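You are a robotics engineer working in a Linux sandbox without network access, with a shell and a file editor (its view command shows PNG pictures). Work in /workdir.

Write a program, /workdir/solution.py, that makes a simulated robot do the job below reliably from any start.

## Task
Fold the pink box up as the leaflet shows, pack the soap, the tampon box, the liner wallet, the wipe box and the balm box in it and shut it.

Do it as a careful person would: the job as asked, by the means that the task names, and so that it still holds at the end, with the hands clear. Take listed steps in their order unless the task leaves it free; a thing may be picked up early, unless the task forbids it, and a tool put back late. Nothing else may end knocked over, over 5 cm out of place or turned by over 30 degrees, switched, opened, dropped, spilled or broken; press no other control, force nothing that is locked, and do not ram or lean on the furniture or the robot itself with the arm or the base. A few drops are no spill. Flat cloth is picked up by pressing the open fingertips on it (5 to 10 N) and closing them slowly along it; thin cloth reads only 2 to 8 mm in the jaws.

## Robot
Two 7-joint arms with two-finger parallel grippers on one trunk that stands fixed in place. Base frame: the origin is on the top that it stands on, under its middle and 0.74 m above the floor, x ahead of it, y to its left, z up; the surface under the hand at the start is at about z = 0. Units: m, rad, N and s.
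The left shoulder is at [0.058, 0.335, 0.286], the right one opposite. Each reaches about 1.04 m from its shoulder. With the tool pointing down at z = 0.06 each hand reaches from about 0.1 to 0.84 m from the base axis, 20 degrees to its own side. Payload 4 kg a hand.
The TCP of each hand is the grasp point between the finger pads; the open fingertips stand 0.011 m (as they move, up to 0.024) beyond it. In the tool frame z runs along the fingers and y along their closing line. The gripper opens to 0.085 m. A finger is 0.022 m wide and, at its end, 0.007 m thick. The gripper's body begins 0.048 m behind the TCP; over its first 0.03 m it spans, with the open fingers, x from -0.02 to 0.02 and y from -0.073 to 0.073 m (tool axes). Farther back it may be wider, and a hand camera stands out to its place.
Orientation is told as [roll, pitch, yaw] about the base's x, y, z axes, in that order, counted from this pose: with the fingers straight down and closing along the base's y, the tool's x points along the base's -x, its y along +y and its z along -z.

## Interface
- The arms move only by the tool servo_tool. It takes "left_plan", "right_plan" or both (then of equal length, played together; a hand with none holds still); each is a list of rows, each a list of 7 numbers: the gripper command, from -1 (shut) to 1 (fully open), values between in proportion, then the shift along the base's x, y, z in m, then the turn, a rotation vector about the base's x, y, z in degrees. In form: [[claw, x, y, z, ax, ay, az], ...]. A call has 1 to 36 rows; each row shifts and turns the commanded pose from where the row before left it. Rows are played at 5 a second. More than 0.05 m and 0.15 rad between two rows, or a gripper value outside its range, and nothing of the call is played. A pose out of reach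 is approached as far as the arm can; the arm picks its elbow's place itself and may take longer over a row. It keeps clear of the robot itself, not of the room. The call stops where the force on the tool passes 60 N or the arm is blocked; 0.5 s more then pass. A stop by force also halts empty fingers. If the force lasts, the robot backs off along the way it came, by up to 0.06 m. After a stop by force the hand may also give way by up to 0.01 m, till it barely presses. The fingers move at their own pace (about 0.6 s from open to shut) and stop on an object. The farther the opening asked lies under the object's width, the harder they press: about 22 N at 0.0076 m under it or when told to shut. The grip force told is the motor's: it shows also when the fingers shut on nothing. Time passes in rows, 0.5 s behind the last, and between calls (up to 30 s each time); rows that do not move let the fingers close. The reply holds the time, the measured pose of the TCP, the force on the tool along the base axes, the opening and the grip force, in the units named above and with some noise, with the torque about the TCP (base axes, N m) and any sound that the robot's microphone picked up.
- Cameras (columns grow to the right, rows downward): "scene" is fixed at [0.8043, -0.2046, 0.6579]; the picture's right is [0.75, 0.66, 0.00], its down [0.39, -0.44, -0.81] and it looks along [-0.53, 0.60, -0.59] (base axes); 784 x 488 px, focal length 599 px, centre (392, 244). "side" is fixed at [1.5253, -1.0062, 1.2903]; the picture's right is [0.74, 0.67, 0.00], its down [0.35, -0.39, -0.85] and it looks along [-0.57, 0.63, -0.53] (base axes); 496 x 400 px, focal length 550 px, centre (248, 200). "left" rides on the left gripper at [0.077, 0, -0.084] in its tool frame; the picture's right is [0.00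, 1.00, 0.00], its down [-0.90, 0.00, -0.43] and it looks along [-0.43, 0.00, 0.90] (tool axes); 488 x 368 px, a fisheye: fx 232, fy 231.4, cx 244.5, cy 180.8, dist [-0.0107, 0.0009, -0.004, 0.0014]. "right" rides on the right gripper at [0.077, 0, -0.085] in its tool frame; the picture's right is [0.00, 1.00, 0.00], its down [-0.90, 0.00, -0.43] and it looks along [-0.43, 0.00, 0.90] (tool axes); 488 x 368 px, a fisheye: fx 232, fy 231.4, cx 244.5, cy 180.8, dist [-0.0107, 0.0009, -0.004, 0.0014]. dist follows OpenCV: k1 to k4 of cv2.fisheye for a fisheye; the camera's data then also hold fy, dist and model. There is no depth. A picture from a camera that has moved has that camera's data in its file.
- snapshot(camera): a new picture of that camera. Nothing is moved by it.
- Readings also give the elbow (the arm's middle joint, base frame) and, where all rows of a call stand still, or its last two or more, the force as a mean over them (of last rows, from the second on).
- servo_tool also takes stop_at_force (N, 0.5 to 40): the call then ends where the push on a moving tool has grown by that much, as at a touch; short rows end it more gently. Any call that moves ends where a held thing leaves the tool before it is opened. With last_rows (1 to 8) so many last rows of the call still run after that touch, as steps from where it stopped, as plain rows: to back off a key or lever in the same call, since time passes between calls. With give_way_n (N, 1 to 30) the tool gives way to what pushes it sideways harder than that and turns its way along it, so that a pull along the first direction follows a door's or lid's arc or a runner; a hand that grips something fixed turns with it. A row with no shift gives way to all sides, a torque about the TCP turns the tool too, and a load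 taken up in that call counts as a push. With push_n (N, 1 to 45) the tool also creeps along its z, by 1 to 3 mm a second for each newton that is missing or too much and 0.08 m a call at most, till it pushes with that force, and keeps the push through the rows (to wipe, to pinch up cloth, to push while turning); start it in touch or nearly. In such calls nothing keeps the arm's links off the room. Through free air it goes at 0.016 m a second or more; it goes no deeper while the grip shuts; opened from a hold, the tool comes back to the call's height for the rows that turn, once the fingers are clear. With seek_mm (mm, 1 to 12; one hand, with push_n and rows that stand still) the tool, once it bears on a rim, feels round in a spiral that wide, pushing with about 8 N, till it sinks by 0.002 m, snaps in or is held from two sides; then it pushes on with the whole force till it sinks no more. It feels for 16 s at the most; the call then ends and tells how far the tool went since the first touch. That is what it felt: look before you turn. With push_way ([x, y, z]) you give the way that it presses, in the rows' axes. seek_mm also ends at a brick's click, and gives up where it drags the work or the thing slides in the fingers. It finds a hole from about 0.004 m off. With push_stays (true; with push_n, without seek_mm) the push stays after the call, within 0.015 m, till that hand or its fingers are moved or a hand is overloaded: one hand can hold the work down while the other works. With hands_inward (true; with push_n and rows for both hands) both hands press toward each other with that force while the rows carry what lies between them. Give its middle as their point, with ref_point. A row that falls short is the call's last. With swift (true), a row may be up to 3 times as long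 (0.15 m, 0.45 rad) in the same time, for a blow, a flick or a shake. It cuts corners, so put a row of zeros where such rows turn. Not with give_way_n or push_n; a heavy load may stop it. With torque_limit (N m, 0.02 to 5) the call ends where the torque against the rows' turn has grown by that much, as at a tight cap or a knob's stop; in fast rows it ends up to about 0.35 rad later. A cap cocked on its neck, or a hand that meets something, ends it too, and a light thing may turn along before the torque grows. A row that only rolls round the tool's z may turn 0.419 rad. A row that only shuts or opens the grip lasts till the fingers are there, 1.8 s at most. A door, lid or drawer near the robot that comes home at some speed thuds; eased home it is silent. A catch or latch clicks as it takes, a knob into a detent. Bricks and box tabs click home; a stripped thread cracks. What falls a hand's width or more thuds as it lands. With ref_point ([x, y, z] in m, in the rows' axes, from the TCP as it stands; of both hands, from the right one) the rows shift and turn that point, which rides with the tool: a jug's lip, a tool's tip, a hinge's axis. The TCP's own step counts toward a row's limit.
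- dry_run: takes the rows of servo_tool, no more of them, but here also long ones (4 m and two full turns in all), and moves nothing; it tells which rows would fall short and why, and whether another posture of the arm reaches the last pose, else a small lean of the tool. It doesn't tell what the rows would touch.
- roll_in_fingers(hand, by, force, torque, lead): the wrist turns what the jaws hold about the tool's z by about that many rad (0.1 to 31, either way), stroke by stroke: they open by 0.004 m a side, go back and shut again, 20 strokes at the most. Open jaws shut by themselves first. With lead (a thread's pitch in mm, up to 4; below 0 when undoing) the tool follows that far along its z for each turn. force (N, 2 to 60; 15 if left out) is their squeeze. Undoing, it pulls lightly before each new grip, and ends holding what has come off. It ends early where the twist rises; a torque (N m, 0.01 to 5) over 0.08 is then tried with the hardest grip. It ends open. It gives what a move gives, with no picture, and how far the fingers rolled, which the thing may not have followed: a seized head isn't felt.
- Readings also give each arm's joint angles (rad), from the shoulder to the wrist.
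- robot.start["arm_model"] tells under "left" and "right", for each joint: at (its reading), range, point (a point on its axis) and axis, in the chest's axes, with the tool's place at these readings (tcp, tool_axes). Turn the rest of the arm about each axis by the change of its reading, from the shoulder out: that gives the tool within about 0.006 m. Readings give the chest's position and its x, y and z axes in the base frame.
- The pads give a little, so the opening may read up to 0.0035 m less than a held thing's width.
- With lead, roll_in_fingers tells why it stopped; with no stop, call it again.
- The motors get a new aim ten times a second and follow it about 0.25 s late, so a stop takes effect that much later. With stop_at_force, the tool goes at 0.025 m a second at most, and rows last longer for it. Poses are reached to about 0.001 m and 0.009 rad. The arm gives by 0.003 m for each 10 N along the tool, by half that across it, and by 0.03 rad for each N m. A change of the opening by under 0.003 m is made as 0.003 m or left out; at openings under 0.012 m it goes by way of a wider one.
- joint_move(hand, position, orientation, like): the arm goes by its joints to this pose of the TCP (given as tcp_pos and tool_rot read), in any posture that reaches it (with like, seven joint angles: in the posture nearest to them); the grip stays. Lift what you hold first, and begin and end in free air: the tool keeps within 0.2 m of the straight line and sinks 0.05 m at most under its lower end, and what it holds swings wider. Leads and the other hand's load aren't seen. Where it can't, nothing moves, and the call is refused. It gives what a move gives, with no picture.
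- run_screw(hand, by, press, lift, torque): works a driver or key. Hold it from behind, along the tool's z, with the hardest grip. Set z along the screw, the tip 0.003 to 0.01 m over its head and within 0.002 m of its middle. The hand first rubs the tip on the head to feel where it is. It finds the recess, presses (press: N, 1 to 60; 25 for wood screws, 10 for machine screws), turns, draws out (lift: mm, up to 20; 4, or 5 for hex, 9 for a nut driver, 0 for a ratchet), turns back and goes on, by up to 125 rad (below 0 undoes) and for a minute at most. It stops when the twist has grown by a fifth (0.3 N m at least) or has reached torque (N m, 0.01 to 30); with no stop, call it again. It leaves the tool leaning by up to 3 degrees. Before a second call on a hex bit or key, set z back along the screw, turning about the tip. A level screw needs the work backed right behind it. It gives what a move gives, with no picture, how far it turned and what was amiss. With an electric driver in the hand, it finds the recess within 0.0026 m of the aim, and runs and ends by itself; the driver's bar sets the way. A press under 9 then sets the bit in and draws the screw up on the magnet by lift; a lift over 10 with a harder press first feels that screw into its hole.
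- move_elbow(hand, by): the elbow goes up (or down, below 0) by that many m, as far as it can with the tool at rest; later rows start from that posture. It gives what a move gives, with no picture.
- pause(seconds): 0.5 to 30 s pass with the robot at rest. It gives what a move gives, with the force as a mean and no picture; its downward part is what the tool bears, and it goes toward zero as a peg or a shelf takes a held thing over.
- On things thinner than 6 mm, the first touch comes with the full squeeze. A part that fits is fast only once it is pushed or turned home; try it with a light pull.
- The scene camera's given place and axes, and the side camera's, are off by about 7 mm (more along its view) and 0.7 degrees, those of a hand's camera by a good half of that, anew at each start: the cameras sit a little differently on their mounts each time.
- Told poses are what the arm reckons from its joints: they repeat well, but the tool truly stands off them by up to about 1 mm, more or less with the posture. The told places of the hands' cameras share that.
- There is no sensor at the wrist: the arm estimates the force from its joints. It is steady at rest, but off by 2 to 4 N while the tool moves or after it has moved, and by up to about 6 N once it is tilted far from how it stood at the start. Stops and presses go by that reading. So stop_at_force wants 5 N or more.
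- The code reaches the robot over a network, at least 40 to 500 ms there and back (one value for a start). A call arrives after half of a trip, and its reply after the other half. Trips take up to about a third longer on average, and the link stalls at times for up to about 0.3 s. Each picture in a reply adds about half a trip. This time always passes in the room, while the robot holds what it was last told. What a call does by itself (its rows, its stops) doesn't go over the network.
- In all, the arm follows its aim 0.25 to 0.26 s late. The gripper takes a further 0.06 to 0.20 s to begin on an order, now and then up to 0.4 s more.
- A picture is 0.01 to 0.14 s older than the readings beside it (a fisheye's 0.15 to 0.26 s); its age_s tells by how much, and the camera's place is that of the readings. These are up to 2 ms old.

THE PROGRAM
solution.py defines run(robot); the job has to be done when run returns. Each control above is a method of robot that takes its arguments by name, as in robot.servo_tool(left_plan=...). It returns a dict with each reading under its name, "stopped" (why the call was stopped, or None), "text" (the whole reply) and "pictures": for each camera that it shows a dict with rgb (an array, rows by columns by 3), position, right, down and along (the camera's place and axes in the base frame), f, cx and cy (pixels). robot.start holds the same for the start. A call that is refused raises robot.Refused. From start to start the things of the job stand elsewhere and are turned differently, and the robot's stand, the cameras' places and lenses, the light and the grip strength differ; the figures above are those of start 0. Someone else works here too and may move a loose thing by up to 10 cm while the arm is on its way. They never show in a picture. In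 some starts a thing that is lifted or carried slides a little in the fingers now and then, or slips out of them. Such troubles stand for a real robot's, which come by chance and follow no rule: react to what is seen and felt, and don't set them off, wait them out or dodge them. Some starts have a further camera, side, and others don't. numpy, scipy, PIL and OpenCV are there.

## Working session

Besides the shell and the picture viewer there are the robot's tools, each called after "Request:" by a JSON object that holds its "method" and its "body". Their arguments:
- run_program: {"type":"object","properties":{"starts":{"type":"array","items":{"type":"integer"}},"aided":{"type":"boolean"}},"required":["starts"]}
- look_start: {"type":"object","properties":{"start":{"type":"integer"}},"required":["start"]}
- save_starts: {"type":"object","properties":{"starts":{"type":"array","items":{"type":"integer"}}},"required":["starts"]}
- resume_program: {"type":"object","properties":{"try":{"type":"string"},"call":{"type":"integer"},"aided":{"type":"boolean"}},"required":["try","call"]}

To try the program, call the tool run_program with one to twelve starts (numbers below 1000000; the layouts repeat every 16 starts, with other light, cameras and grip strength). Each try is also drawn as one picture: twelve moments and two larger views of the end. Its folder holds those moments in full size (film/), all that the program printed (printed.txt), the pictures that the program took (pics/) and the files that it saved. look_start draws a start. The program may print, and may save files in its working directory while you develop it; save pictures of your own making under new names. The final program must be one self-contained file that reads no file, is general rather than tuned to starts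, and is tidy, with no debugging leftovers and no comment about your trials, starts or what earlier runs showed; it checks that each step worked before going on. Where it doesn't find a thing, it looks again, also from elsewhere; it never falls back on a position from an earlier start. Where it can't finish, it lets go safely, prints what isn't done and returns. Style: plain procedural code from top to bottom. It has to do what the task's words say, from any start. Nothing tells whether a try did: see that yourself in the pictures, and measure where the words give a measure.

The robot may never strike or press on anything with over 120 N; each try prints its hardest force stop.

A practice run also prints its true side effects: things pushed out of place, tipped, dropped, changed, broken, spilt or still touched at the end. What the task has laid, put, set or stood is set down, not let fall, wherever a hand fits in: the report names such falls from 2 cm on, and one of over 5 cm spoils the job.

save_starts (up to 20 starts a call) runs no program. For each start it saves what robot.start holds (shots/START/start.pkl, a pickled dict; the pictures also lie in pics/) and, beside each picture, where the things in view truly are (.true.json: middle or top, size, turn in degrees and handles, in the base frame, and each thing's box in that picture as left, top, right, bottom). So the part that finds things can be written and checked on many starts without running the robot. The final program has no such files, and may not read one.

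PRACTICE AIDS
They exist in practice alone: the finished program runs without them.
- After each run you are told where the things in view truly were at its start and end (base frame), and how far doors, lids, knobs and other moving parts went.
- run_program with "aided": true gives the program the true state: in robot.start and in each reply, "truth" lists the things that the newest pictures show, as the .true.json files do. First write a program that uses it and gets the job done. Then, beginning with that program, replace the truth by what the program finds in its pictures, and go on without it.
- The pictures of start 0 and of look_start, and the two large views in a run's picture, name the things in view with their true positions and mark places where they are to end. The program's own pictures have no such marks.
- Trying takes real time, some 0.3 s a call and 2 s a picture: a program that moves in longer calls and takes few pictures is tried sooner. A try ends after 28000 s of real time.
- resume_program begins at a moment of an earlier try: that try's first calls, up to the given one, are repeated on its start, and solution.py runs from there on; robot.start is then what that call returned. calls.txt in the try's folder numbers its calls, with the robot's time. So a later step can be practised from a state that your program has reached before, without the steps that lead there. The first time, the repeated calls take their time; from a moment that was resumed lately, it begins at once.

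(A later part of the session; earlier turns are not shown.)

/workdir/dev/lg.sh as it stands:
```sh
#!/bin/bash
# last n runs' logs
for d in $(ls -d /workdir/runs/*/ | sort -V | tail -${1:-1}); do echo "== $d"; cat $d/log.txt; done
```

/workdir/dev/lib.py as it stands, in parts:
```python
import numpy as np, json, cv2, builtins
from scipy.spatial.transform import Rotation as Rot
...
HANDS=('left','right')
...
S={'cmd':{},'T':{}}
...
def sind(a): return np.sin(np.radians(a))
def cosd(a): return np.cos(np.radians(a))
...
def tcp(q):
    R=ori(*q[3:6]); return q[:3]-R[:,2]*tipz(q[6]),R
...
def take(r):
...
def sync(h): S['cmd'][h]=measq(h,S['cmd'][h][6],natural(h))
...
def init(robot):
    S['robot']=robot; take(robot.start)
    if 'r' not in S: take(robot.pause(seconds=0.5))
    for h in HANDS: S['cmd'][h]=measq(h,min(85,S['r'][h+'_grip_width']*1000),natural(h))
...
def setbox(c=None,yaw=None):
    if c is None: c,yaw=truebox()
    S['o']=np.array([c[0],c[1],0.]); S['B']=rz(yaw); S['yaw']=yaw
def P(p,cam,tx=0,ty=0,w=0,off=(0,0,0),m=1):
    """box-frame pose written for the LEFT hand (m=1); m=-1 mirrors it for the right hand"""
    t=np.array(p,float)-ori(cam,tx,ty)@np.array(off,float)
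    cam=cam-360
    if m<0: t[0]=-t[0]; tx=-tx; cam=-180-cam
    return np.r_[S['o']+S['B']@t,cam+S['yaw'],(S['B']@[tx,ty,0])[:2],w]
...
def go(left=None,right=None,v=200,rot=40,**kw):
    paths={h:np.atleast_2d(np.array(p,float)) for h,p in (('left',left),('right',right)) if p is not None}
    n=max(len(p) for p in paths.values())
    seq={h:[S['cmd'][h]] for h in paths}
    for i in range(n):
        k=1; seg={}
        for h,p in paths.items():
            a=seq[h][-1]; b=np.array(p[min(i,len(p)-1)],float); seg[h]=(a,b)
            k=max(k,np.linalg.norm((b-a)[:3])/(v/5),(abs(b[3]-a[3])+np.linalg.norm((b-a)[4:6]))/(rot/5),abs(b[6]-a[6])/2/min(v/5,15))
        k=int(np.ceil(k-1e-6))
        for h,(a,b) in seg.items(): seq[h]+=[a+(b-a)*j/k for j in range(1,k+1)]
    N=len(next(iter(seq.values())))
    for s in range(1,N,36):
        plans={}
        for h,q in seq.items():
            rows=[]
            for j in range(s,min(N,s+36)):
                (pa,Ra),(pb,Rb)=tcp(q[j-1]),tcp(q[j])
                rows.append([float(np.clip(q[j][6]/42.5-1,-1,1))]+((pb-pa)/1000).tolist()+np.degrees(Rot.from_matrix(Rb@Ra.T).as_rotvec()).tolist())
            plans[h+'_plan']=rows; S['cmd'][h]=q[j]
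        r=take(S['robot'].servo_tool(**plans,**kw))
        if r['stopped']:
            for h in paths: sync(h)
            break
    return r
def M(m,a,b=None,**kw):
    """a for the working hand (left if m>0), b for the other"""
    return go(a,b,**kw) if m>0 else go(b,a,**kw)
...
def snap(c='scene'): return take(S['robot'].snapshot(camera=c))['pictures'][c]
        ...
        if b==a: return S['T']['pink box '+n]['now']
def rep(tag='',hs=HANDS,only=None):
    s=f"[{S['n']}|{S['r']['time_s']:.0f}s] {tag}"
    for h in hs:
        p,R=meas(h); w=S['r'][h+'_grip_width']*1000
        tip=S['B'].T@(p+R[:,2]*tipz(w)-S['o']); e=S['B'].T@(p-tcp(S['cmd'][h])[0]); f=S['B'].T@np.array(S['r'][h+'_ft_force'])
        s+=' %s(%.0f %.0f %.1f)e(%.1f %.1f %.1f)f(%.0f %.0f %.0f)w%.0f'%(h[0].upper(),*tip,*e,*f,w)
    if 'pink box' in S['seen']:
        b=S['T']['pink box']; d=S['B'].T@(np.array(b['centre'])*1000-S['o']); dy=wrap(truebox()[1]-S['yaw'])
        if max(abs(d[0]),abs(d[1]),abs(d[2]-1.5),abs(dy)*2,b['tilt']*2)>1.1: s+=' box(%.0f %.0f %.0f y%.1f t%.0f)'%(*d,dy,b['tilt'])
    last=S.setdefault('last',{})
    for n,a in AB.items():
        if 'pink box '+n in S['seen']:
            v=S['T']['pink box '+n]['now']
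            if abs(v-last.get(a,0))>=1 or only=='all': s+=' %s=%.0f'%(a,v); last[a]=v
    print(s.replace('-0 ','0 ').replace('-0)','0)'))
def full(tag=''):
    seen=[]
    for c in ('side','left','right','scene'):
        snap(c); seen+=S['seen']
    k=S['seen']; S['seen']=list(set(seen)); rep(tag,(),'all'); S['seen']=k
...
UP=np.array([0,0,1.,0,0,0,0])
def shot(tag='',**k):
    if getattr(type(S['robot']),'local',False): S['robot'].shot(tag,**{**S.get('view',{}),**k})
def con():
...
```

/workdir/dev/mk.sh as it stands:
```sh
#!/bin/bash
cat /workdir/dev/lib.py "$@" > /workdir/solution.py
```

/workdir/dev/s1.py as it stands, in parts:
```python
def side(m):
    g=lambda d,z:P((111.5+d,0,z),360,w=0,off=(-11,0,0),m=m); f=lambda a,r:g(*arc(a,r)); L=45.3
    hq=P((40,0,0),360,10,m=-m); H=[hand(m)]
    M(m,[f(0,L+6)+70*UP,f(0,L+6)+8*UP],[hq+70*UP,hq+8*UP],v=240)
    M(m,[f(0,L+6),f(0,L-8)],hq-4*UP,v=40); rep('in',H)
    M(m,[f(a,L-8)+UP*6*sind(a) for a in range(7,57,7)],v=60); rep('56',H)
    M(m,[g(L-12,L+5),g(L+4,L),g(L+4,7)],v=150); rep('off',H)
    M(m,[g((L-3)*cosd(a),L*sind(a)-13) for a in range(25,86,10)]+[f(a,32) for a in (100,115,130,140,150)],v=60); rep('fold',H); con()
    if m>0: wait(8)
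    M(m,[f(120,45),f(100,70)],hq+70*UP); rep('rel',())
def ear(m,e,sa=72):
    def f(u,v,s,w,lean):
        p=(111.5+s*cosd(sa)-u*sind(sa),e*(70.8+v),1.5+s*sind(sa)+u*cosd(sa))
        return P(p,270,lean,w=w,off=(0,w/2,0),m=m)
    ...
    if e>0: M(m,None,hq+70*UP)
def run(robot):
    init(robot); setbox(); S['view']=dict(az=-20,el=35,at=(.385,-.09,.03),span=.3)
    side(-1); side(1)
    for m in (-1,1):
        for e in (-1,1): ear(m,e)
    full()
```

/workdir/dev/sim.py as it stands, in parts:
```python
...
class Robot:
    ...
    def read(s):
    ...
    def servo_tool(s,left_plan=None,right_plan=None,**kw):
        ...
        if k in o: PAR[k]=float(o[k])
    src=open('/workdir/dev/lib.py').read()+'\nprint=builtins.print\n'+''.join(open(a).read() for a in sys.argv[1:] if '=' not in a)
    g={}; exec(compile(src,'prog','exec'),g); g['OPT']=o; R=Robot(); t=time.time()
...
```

View /tmp/film.png

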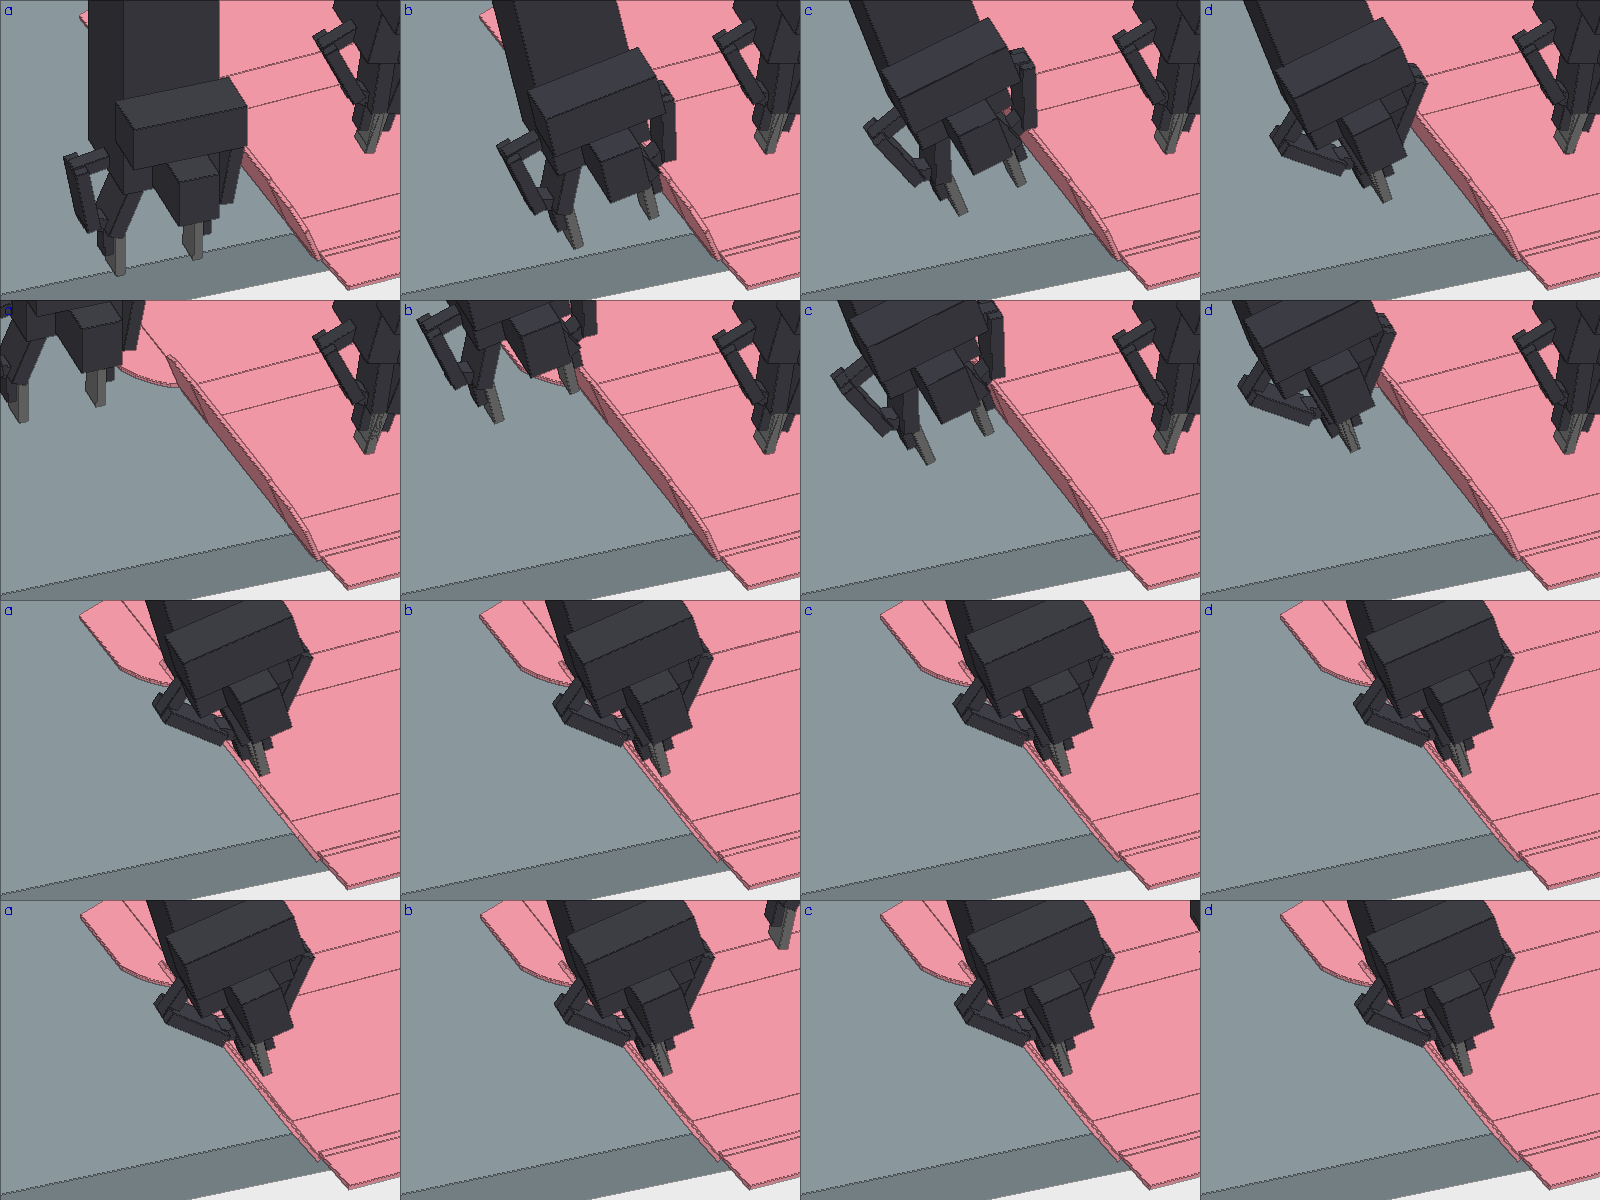

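```bash
cd /workdir; python3 - <<'EOF'
s=open('dev/s1.py').read()
s=s.replace("M(m,[f(120,45),f(100,70)],hq+70*UP); rep('rel',())","M(m,[f(120,36),f(90,38),f(62,44),f(62,44)+40*UP],[hq-4*UP]*3+[hq+70*UP],v=120); rep('rel',())")
s=s.replace("    for m in (-1,1):\n        for e in (-1,1): ear(m,e)","    for m in (-1,1):\n        for e in (-1,1): ear(m,e); S['quiet']=1\n    S['quiet']=0")
s=s.replace("    side(-1); side(1)","    S['quiet']=1; side(-1); side(1); S['quiet']=0; rep('',())")
open('dev/s1.py','w').write(s)
s=open('dev/lib.py').read()
s=s.replace("def rep(tag='',hs=HANDS,only=None):\n","def rep(tag='',hs=HANDS,only=None):\n    if S.get('quiet'): return\n")
s=s.replace("if getattr(type(S['robot']),'local',False):","if getattr(type(S['robot']),'local',False) and not S.get('quiet'):")
open('dev/lib.py','w').write(s)
EOF
python3 dev/sim.py dev/s1.py save=ears
```

```text
[13|24s]  LS=70 RS=70
[16|30s] b R(-114 -88 25.0)e(-1.3 -1.2 0.1)f(-3 -2 0)w55 LS=85 LFE=82
      {'floor/leftaf': 6.1, 'floor/leftbf': 7.6, 'rightbf/left front ear': 1.8}
[17|31s] c R(-113 -36 21.5)e(0.6 -1.2 -0.1)f(1 -2 0)w43 LS=68 LFE=151
      {'floor/leftaf': 7.3, 'floor/leftbf': 6.4, 'rightbf/left front ear': 1.2}
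[18|32s] d R(-117 -35 20.1)e(0.2 -0.3 -0.3)f(0 -1 -1)w3 LS=72 LFE=180
      {'floor/leftaf': 7.1, 'floor/leftbf': 6.5, 'left side/rightaf': 17.2, 'left side/rightbf': 14.0, 'rightaf/left front ear': 8.2, 'rightbf/left front ear': 11.0}
[19|34s] e R(-133 -35 67.7)e(0.4 -0.2 -0.2)f(1 0 -1)w30 LS=70 LFE=95
[41|56s]  LS=70 RS=71 LFE=94 RFE=94 LBE=94 RBE=94 FW=0 WT=0 IW=0 BW=0 LID=0 LW=0 RW=0 FL=0
real 18s
```

View /tmp/film.png

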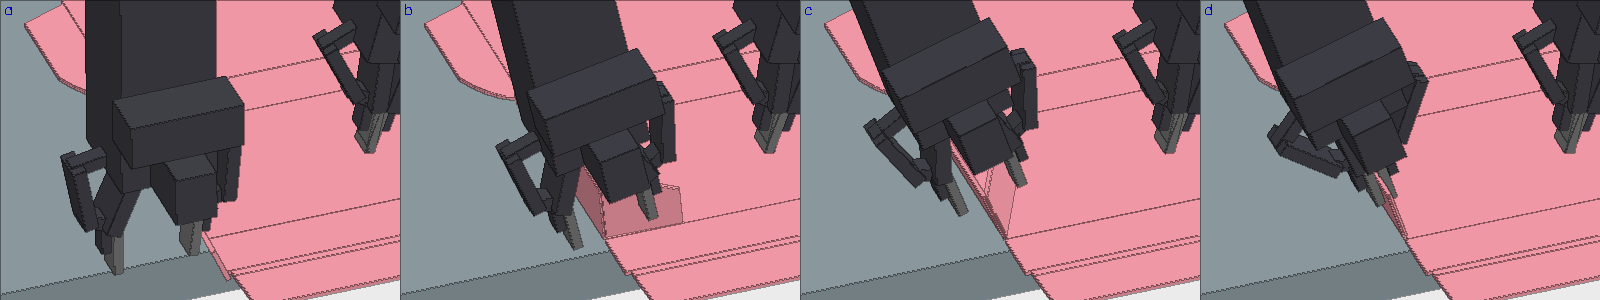

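```bash
cd /workdir; python3 - <<'EOF'
s=open('dev/lib.py').read()
a=s.index("    for s in range(1,N,36):"); b=s.index("def M(m,")
s=s[:a]+'''    s=1
    while s<N:
        plans={}
        for h,q in seq.items():
            rows=[]; prev=S['cmd'][h]
            for j in range(s,min(N,s+36)):
                (pa,Ra),(pb,Rb)=tcp(prev),tcp(q[j]); prev=q[j]
                rows.append([float(np.clip(q[j][6]/42.5-1,-1,1))]+((pb-pa)/1000).tolist()+np.degrees(Rot.from_matrix(Rb@Ra.T).as_rotvec()).tolist())
            plans[h+'_plan']=rows; S['cmd'][h]=q[j]
        r=take(S['robot'].servo_tool(**plans,**kw))
        if r['stopped']:
            k=int(re.search(r'row (\\d+)',r['stopped']).group(1))
            for h in paths: S['cmd'][h]=seq[h][s+k-1]; sync(h)
            rep('stop')
            if 'left the tool' not in r['stopped']: break
            s+=max(0,k-2)
        else:
            for h in paths:
                if h+' hand out of reach' in r['text']: sync(h)
            s+=36
    return r
'''+s[b:]
s=s.replace("import numpy as np, json, cv2, builtins","import numpy as np, json, cv2, builtins, re")
open('dev/lib.py','w').write(s)
s=open('dev/s1.py').read()
s=s[:s.index('def run(')]
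open('dev/s1.py','w').write(s)
EOF
cat > dev/e3.py <<'EOF'
def run(robot):
    init(robot); snap(); setbox()
    go([420,330,150,45,0,0,0],[330,-50,100,0,0,0,0],v=240,rot=42)
    side(-1)
    sa=72; f=lambda s,w:P((111.5+s*cosd(sa),20,1.5+s*sind(sa)),270,90-sa,w=w,m=-1)
    go([380,300,120,90,0,0,0],[f(75,40),f(15,40)]); go(None,[f(15,0)]*2,v=60); rep('grip')
    setbox((385,0),90)
    go(None,f(16,0),v=100); go(None,f(15,0)); rep('moved')
    go(None,[f(15,30),f(75,30)],v=100); snap(); rep('off'); setbox()
    side(1)
    for m in (1,-1):
        for e in (-1,1): ear(m,e)
    full()
EOF
dev/mk.sh dev/s1.py dev/e3.py
```

```text
(no output)
```

Request:
{"method": "resume_program", "body": {"try": "008_start4", "call": 13, "aided": true}}

```text
start 4: the program ran to its end; ended at 126 s after 49 calls; force stops 0; side effects: none; picture: runs/010_start4/film.png
truly, at the start (base frame, m): pink box middle [0.314, 0.242, 0.002], turned 99.0 degrees; soap middle [0.338, -0.088, 0.011], turned 148.0 degrees; pink box inside top [0.312, 0.241, 0.003], turned 99.0 degrees; tampon box middle [0.165, -0.156, 0.013], turned 158.0 degrees; liner wallet middle [0.315, 0.014, 0.009], turned -71.0 degrees; wipe box middle [0.405, 0.599, 0.01], turned -3.0 degrees; balm box middle [0.336, 0.46, 0.011], turned 140.0 degrees; pink box left side middle [0.334, 0.109, 0.002], turned to 0.0 degrees (shut 90.0, open 0.0); pink box left front ear middle [0.432, 0.124, 0.002], turned to -0.0 degrees (shut 90.0, open 0.0); pink box right front ear middle [0.392, 0.389, 0.002], turned to -0.0 degrees (shut 90.0, open 0.0); pink box left back ear middle [0.239, 0.095, 0.002], turned to 0.0 degrees (shut 90.0, open 0.0); pink box right side middle [0.294, 0.374, 0.002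], turned to 0.0 degrees (shut 90.0, open 0.0); pink box left lid wing middle [0.144, 0.091, 0.002], turned to 0.0 degrees (shut 90.0, open 0.0); pink box front wall middle [0.41, 0.256, 0.002], turned to -0.0 degrees (shut 90.0, open 0.0); pink box wall top middle [0.435, 0.26, 0.002], turned to -0.0 degrees (shut 90.0, open 0.0); pink box inner wall middle [0.46, 0.264, 0.002], turned to -0.0 degrees (shut 90.0, open 0.0)
truly, at the end (base frame, m): pink box middle [0.316, 0.239, 0.002], turned 98.0 degrees; soap middle [0.409, -0.301, 0.011], turned 180.0 degrees; pink box inside top [0.314, 0.239, 0.003], turned 98.0 degrees; tampon box middle [0.253, -0.3, 0.013], turned 90.0 degrees; liner wallet middle [0.332, -0.301, 0.009], turned 180.0 degrees; wipe box middle [0.405, 0.599, 0.01], turned -3.0 degrees; balm box middle [0.336, 0.46, 0.011], turned 140.0 degrees; pink box left side middle [0.336, 0.106, 0.002], turned to 0.1 degrees (shut 90.0, open 0.0); pink box left back ear middle [0.241, 0.092, 0.002], turned to 0.1 degrees (shut 90.0, open 0.0); pink box right side middle [0.296, 0.372, 0.002], turned to 1.1 degrees (shut 90.0, open 0.0); pink box back wall middle [0.22, 0.225, 0.002], turned to 0.0 degrees (shut 90.0, open 0.0); pink box front wall middle [0.412, 0.253, 0.002], turned to 0.0 degrees (shut 90.0, open 0.0); pink box right back ear middle [0.201, 0.357, 0.002], turned to 0.1 degrees (shut 90.0, open 0.0); pink box right front ear middle [0.395, 0.386, 0.002], turned to 0.0 degrees (shut 90.0, open 0.0); pink box wall top middle [0.437, 0.257, 0.002], turned to -0.0 degrees (shut 90.0, open 0.0); pink box left front ear middle [0.434, 0.121, 0.002], turned to -0.0 degrees (shut 90.0, open 0.0)
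truly, parts that move: pink box left side turns from 90 (shut) to 0 (open) degrees: 0 at the start, 0 to 0.1 on the way, 0.1 at the end; pink box left front ear turns from 90 (shut) to 0 (open) degrees: -0 at the start, -0 to -0 on the way, -0 at the end; pink box right front ear turns from 90 (shut) to 0 (open) degrees: -0 at the start, -0 to -0 on the way, 0 at the end; pink box left back ear turns from 90 (shut) to 0 (open) degrees: 0 at the start, 0 to 0.1 on the way, 0.1 at the end; pink box right side turns from 90 (shut) to 0 (open) degrees: 0 at the start, 0 to 1.1 on the way, 1.1 at the end; pink box left lid wing turns from 90 (shut) to 0 (open) degrees: 0 at the start, 0 to 0 on the way, 0 at the end; pink box front wall turns from 90 (shut) to 0 (open) degrees: -0 at the start, -0 to -0 on the way, 0 at the end; pink box wall top turns from 90 (shut) to 0 (open) degrees: -0 at the start, -0 to -0 on the way, -0 at the end
```

```bash
/workdir/dev/lg.sh
```

```text
== /workdir/runs/010_start4/
[4|44s] in R(-167 -1 0.8)e(-7.2 -0.6 0.5)f(-10 3 4)w0
[5|46s] 56 R(-145 -1 37.3)e(-0.7 -0.5 0.7)f(-4 -1 2)w0
[6|48s] off R(-173 -1 7.6)e(-1.5 -0.7 0.6)f(-1 1 1)w0
[7|51s] fold R(-97 -1 18.7)e(-1.2 -1.2 -0.1)f(-1 1 2)w0
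[8|53s] rel
[10|58s] grip L(47 -75 120.5)e(-0.2 -0.9 0.5)f(0 1 0)w0 R(-117 19 16.3)e(-0.8 -1.1 0.5)f(-2 1 2)w0
[12|62s] moved L(300 4 120.5)e(-0.1 -0.9 0.5)f(-1 1 0)w0 R(-117 19 16.5)e(-1.1 -0.9 0.7)f(-2 1 2)w0 box(242 71 2 y8.6 t0)
[14|64s] off L(300 4 120.5)e(-0.1 -0.9 0.5)f(-1 1 0)w0 R(-135 19 73.4)e(-0.8 -0.7 0.5)f(-2 1 0)w30 box(242 71 2 y8.6 t0)
[16|69s] in L(164 -2 1.0)e(4.0 -2.2 0.7)f(12 1 0)w0 box(-3 -2 2 y-0.2 t0)
[17|71s] 56 L(144 -1 37.3)e(-0.2 -0.9 0.7)f(2 1 0)w0 box(-4 -1 2 y0.0 t0) RS=1
[18|73s] off L(171 -1 7.9)e(-0.7 -0.8 0.9)f(-1 0 -1)w0 box(-4 -1 2 y-0.0 t0)
[19|76s] fold L(95 -1 18.9)e(-0.5 -1.0 0.1)f(0 -1 1)w0 box(-3 -2 2 y-0.1 t0)
[21|86s] rel box(-3 -2 2 y-0.2 t0)
[24|93s] b L(112 -88 25.4)e(-0.9 -0.9 0.2)f(0 -1 -1)w56 box(-3 -2 2 y-0.1 t0)
[25|94s] c L(113 -35 22.1)e(-1.1 -0.2 0.3)f(1 -1 0)w44 box(-3 -2 2 y-0.1 t0)
[26|95s] d L(116 -35 20.8)e(-1.2 -0.4 0.2)f(-1 0 1)w0 box(-3 -2 2 y-0.1 t0)
[27|97s] e L(132 -36 68.2)e(-0.9 -0.6 0.1)f(1 -1 0)w32 box(-3 -2 2 y-0.1 t0)
  !! left hand out of reach, approached as far as the arm can: row 3 (row 3: joint 4 at its end (1 is at the shoulder); short by 0.032 m and 0.07 rad)
  !! left hand out of reach, approached as far as the arm can: row 1 (row 1: joint 4 at its end (1 is at the shoulder); short by 0.012 m and 0.017 rad)
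[29|100s] b L(150 41 70.0)e(0.0 -0.0 -0.0)f(1 0 0)w56 box(-3 -2 2 y-0.1 t0)
  !! left hand out of reach, approached as far as the arm can: row 1 (row 1: joint 4 at its end (1 is at the shoulder); short by 0.011 m and 0.035 rad)
[30|101s] c L(149 41 69.0)e(0.0 0.0 -0.0)f(1 1 -1)w56 box(-3 -2 2 y-0.1 t0)
[31|104s] d L(117 34 20.7)e(0.0 -1.3 0.1)f(1 1 1)w0 box(-3 -2 2 y-0.1 t0)
[32|106s] e L(133 36 68.2)e(0.0 0.7 0.1)f(-1 1 0)w32 box(-3 -2 2 y-0.1 t0)
[36|112s] b R(-114 -87 26.0)e(-0.9 0.1 0.7)f(-3 0 -1)w57 box(-3 -2 2 y-0.1 t0)
[37|113s] c R(-115 -34 22.5)e(-1.1 0.4 0.8)f(-1 1 2)w44 box(-3 -2 2 y-0.2 t0)
[38|115s] d R(-119 -36 21.7)e(-1.1 -0.8 1.1)f(-2 0 0)w0 box(-3 -2 2 y-0.2 t0)
[39|117s] e R(-134 -35 69.4)e(-0.7 -0.3 1.3)f(-2 1 0)w32 box(-3 -2 2 y-0.2 t0)
[41|120s] b R(-113 86 25.3)e(-0.4 -0.5 -0.0)f(0 3 0)w56 box(-3 -2 2 y-0.2 t0)
[42|122s] c R(-115 34 22.4)e(-0.9 -0.7 0.6)f(-2 2 2)w44 box(-3 -2 2 y-0.2 t0)
[43|123s] d R(-118 34 21.2)e(-0.9 -0.8 0.6)f(-2 2 -1)w0 box(-3 -2 2 y-0.2 t0)
[44|125s] e R(-134 35 68.1)e(-1.1 -0.1 0.0)f(-1 2 2)w32 box(-3 -2 2 y-0.1 t0)
[49|126s]  box(-3 -2 2 y-0.2 t0) LS=0 RS=1 LFE=0 RFE=0 LBE=0 RBE=0 FW=0 WT=0 BW=0
```

```bash
cd /workdir && ls -la . dev && cat dev/lib.py
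```

```text
.:
total 44
drwxr-xr-x  7 agent agent 4096 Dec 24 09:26 .
drwxr-xr-x 22 root  root  4096 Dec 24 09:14 ..
drwxr-xr-x  2 agent agent 4096 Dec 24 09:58 dev
drwxr-xr-x  2 agent agent 4096 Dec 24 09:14 pics
drwxr-xr-x 13 agent agent 4096 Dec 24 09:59 runs
drwxr-xr-x 18 agent agent 4096 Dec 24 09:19 shots
-rw-r--r--  1 agent agent 9022 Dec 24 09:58 solution.py
drwxr-xr-x  3 agent agent 4096 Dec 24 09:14 start0

dev:
total 68
drwxr-xr-x 2 agent agent  4096 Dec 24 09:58 .
drwxr-xr-x 7 agent agent  4096 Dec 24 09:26 ..
-rw-r--r-- 1 agent agent  1795 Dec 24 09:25 cam.py
-rw-r--r-- 1 agent agent  1436 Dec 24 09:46 e0.py
-rw-r--r-- 1 agent agent  1293 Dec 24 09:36 e1.py
-rw-r--r-- 1 agent agent  1130 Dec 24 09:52 e2.py
-rw-r--r-- 1 agent agent   532 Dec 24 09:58 e3.py
-rwxr-xr-x 1 agent agent   132 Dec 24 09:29 lg.sh
-rw-r--r-- 1 agent agent  7049 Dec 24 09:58 lib.py
-rwxr-xr-x 1 agent agent    64 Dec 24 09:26 mk.sh
-rw-r--r-- 1 agent agent   425 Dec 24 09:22 mont.py
-rw-r--r-- 1 agent agent  1441 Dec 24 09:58 s1.py
-rw-r--r-- 1 agent agent 13027 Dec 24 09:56 sim.py
import numpy as np, json, cv2, builtins, re
from scipy.spatial.transform import Rotation as Rot
def print(*a):
    with open('log.txt','a') as f: builtins.print(*a,file=f)
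R0=np.diag([-1.,1,-1])
HANDS=('left','right')
SH={'left':np.array([60.,330]),'right':np.array([60.,-330])}
S={'cmd':{},'T':{}}
def rz(a): return Rot.from_euler('z',a,degrees=True).as_matrix()
def ry(a): return Rot.from_euler('y',a,degrees=True).as_matrix()
def rx(a): return Rot.from_euler('x',a,degrees=True).as_matrix()
def sind(a): return np.sin(np.radians(a))
def cosd(a): return np.cos(np.radians(a))
def wrap(a): return (a+180)%360-180
def bearing(v): return np.degrees(np.arctan2(v[1],v[0]))
def tipz(w): return np.sqrt(57.5**2-(w/2-5.6)**2)-33.1
def ori(cam,tx=0,ty=0): return Rot.from_rotvec(np.radians([-ty,tx,0.])).as_matrix()@rz(cam+180)@R0
def tcp(q):
    R=ori(*q[3:6]); return q[:3]-R[:,2]*tipz(q[6]),R
def meas(h):
    r=S['r']; return np.array(r[h+'_tcp_pos'])*1000, Rot.from_euler('xyz',r[h+'_tool_rot']).as_matrix()@R0
def measq(h,w,near):
    p,R=meas(h); u=-R[:,2]; a=np.degrees(np.arctan2(np.hypot(*u[:2]),u[2])); l=u[:2]/(np.hypot(*u[:2])+1e-12)*a
    x=(ori(-180,*l)@R0).T@R[:,0]
    return np.r_[p+R[:,2]*tipz(w),near+wrap(bearing(x)-near),l,w]
def take(r):
    if 'left_tcp_pos' in r: S['r']=r
    S['seen']=[]
    for t in r.get('truth') or []: S['T'][t['name']]=t; S['seen'].append(t['name'])
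    for l in r['text'].split('\n'):
        if 'sound' in l or 'heard' in l or 'short' in l: print('  !!',l[:200])
    if r.get('stopped'): print('  STOPPED',r['stopped'])
    S['n']=S.get('n',-1)+1
    return r
def sync(h): S['cmd'][h]=measq(h,S['cmd'][h][6],natural(h))
def natural(h):
    p,R=meas(h); j=S['r'][h+'_joint angles'][6]
    return bearing(p[:2]-SH[h])+np.degrees(j)*(1 if h=='right' else -1)
def init(robot):
    S['robot']=robot; take(robot.start)
    if 'r' not in S: take(robot.pause(seconds=0.5))
    for h in HANDS: S['cmd'][h]=measq(h,min(85,S['r'][h+'_grip_width']*1000),natural(h))
def truebox():
    b=S['T']['pink box']; c=np.array(b['centre'])*1000; yaw=b['yaw']
    ex=np.array([cosd(yaw),sind(yaw)]); ey=np.array([-ex[1],ex[0]]); num=0; den=1e4
    for n in S['seen']:
        t=S['T'][n]
        for k in ('centre','pivot'):
            if n[9:] in ['front wall','wall top','inner wall','back wall','lid','lid flap']:
                d=np.array(t[k][:2])*1000-c[:2]; num+=-(d@ex)*(d@ey); den+=(d@ey)**2
            if n[9:] in ['left side','right side']:
                d=np.array(t[k][:2])*1000-c[:2]; num+=(d@ex)*(d@ey); den+=(d@ex)**2
    return c[:2],yaw+np.degrees(num/den)
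def setbox(c=None,yaw=None):
    if c is None: c,yaw=truebox()
    S['o']=np.array([c[0],c[1],0.]); S['B']=rz(yaw); S['yaw']=yaw
def P(p,cam,tx=0,ty=0,w=0,off=(0,0,0),m=1):
    """box-frame pose written for the LEFT hand (m=1); m=-1 mirrors it for the right hand"""
    t=np.array(p,float)-ori(cam,tx,ty)@np.array(off,float)
    cam=cam-360
    if m<0: t[0]=-t[0]; tx=-tx; cam=-180-cam
    return np.r_[S['o']+S['B']@t,cam+S['yaw'],(S['B']@[tx,ty,0])[:2],w]
def sh(h,d,w=None):
    q=S['cmd'][h].copy(); q[:3]+=S['B']@np.array(d,float)
    if w is not None: q[6]=w
    return q
def at(h,**k):
    q=S['cmd'][h].copy()
    for n,v in k.items(): q['x y z cam tx ty w'.split().index(n)]=v
    return q
def go(left=None,right=None,v=200,rot=40,**kw):
    paths={h:np.atleast_2d(np.array(p,float)) for h,p in (('left',left),('right',right)) if p is not None}
    n=max(len(p) for p in paths.values())
    seq={h:[S['cmd'][h]] for h in paths}
    for i in range(n):
        k=1; seg={}
        for h,p in paths.items():
            a=seq[h][-1]; b=np.array(p[min(i,len(p)-1)],float); seg[h]=(a,b)
            k=max(k,np.linalg.norm((b-a)[:3])/(v/5),(abs(b[3]-a[3])+np.linalg.norm((b-a)[4:6]))/(rot/5),abs(b[6]-a[6])/2/min(v/5,15))
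        k=int(np.ceil(k-1e-6))
        for h,(a,b) in seg.items(): seq[h]+=[a+(b-a)*j/k for j in range(1,k+1)]
    N=len(next(iter(seq.values())))
    s=1
    while s<N:
        plans={}
        for h,q in seq.items():
            rows=[]; prev=S['cmd'][h]
            for j in range(s,min(N,s+36)):
                (pa,Ra),(pb,Rb)=tcp(prev),tcp(q[j]); prev=q[j]
                rows.append([float(np.clip(q[j][6]/42.5-1,-1,1))]+((pb-pa)/1000).tolist()+np.degrees(Rot.from_matrix(Rb@Ra.T).as_rotvec()).tolist())
            plans[h+'_plan']=rows; S['cmd'][h]=q[j]
        r=take(S['robot'].servo_tool(**plans,**kw))
        if r['stopped']:
            k=int(re.search(r'row (\d+)',r['stopped']).group(1))
            for h in paths: S['cmd'][h]=seq[h][s+k-1]; sync(h)
            rep('stop')
            if 'left the tool' not in r['stopped']: break
            s+=max(0,k-2)
        else:
            for h in paths:
                if h+' hand out of reach' in r['text']: sync(h)
            s+=36
    return r
def M(m,a,b=None,**kw):
    """a for the working hand (left if m>0), b for the other"""
    return go(a,b,**kw) if m>0 else go(b,a,**kw)
def hand(m): return 'left' if m>0 else 'right'
def snap(c='scene'): return take(S['robot'].snapshot(camera=c))['pictures'][c]
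def wait(t): return take(S['robot'].pause(seconds=t))
AB={'left side':'LS','right side':'RS','left front ear':'LFE','right front ear':'RFE','left back ear':'LBE','right back ear':'RBE','front wall':'FW','wall top':'WT','inner wall':'IW','back wall':'BW','lid':'LID','left lid wing':'LW','right lid wing':'RW','lid flap':'FL'}
def ang(a):
    for n,b in AB.items():
        if b==a: return S['T']['pink box '+n]['now']
def rep(tag='',hs=HANDS,only=None):
    if S.get('quiet'): return
    s=f"[{S['n']}|{S['r']['time_s']:.0f}s] {tag}"
    for h in hs:
        p,R=meas(h); w=S['r'][h+'_grip_width']*1000
        tip=S['B'].T@(p+R[:,2]*tipz(w)-S['o']); e=S['B'].T@(p-tcp(S['cmd'][h])[0]); f=S['B'].T@np.array(S['r'][h+'_ft_force'])
        s+=' %s(%.0f %.0f %.1f)e(%.1f %.1f %.1f)f(%.0f %.0f %.0f)w%.0f'%(h[0].upper(),*tip,*e,*f,w)
    if 'pink box' in S['seen']:
        b=S['T']['pink box']; d=S['B'].T@(np.array(b['centre'])*1000-S['o']); dy=wrap(truebox()[1]-S['yaw'])
        if max(abs(d[0]),abs(d[1]),abs(d[2]-1.5),abs(dy)*2,b['tilt']*2)>1.1: s+=' box(%.0f %.0f %.0f y%.1f t%.0f)'%(*d,dy,b['tilt'])
    last=S.setdefault('last',{})
    for n,a in AB.items():
        if 'pink box '+n in S['seen']:
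            v=S['T']['pink box '+n]['now']
            if abs(v-last.get(a,0))>=1 or only=='all': s+=' %s=%.0f'%(a,v); last[a]=v
    print(s.replace('-0 ','0 ').replace('-0)','0)'))
def full(tag=''):
    seen=[]
    for c in ('side','left','right','scene'):
        snap(c); seen+=S['seen']
    k=S['seen']; S['seen']=list(set(seen)); rep(tag,(),'all'); S['seen']=k
OPT={}
UP=np.array([0,0,1.,0,0,0,0])
def shot(tag='',**k):
    if getattr(type(S['robot']),'local',False) and not S.get('quiet'): S['robot'].shot(tag,**{**S.get('view',{}),**k})
def con():
    if getattr(type(S['robot']),'local',False) and not S.get('quiet'): print('     ',S['robot'].contacts())
def arc(a,r): return r*cosd(a)+1.5*sind(a),max(0.3,1.5+r*sind(a)-1.5*cosd(a))
```

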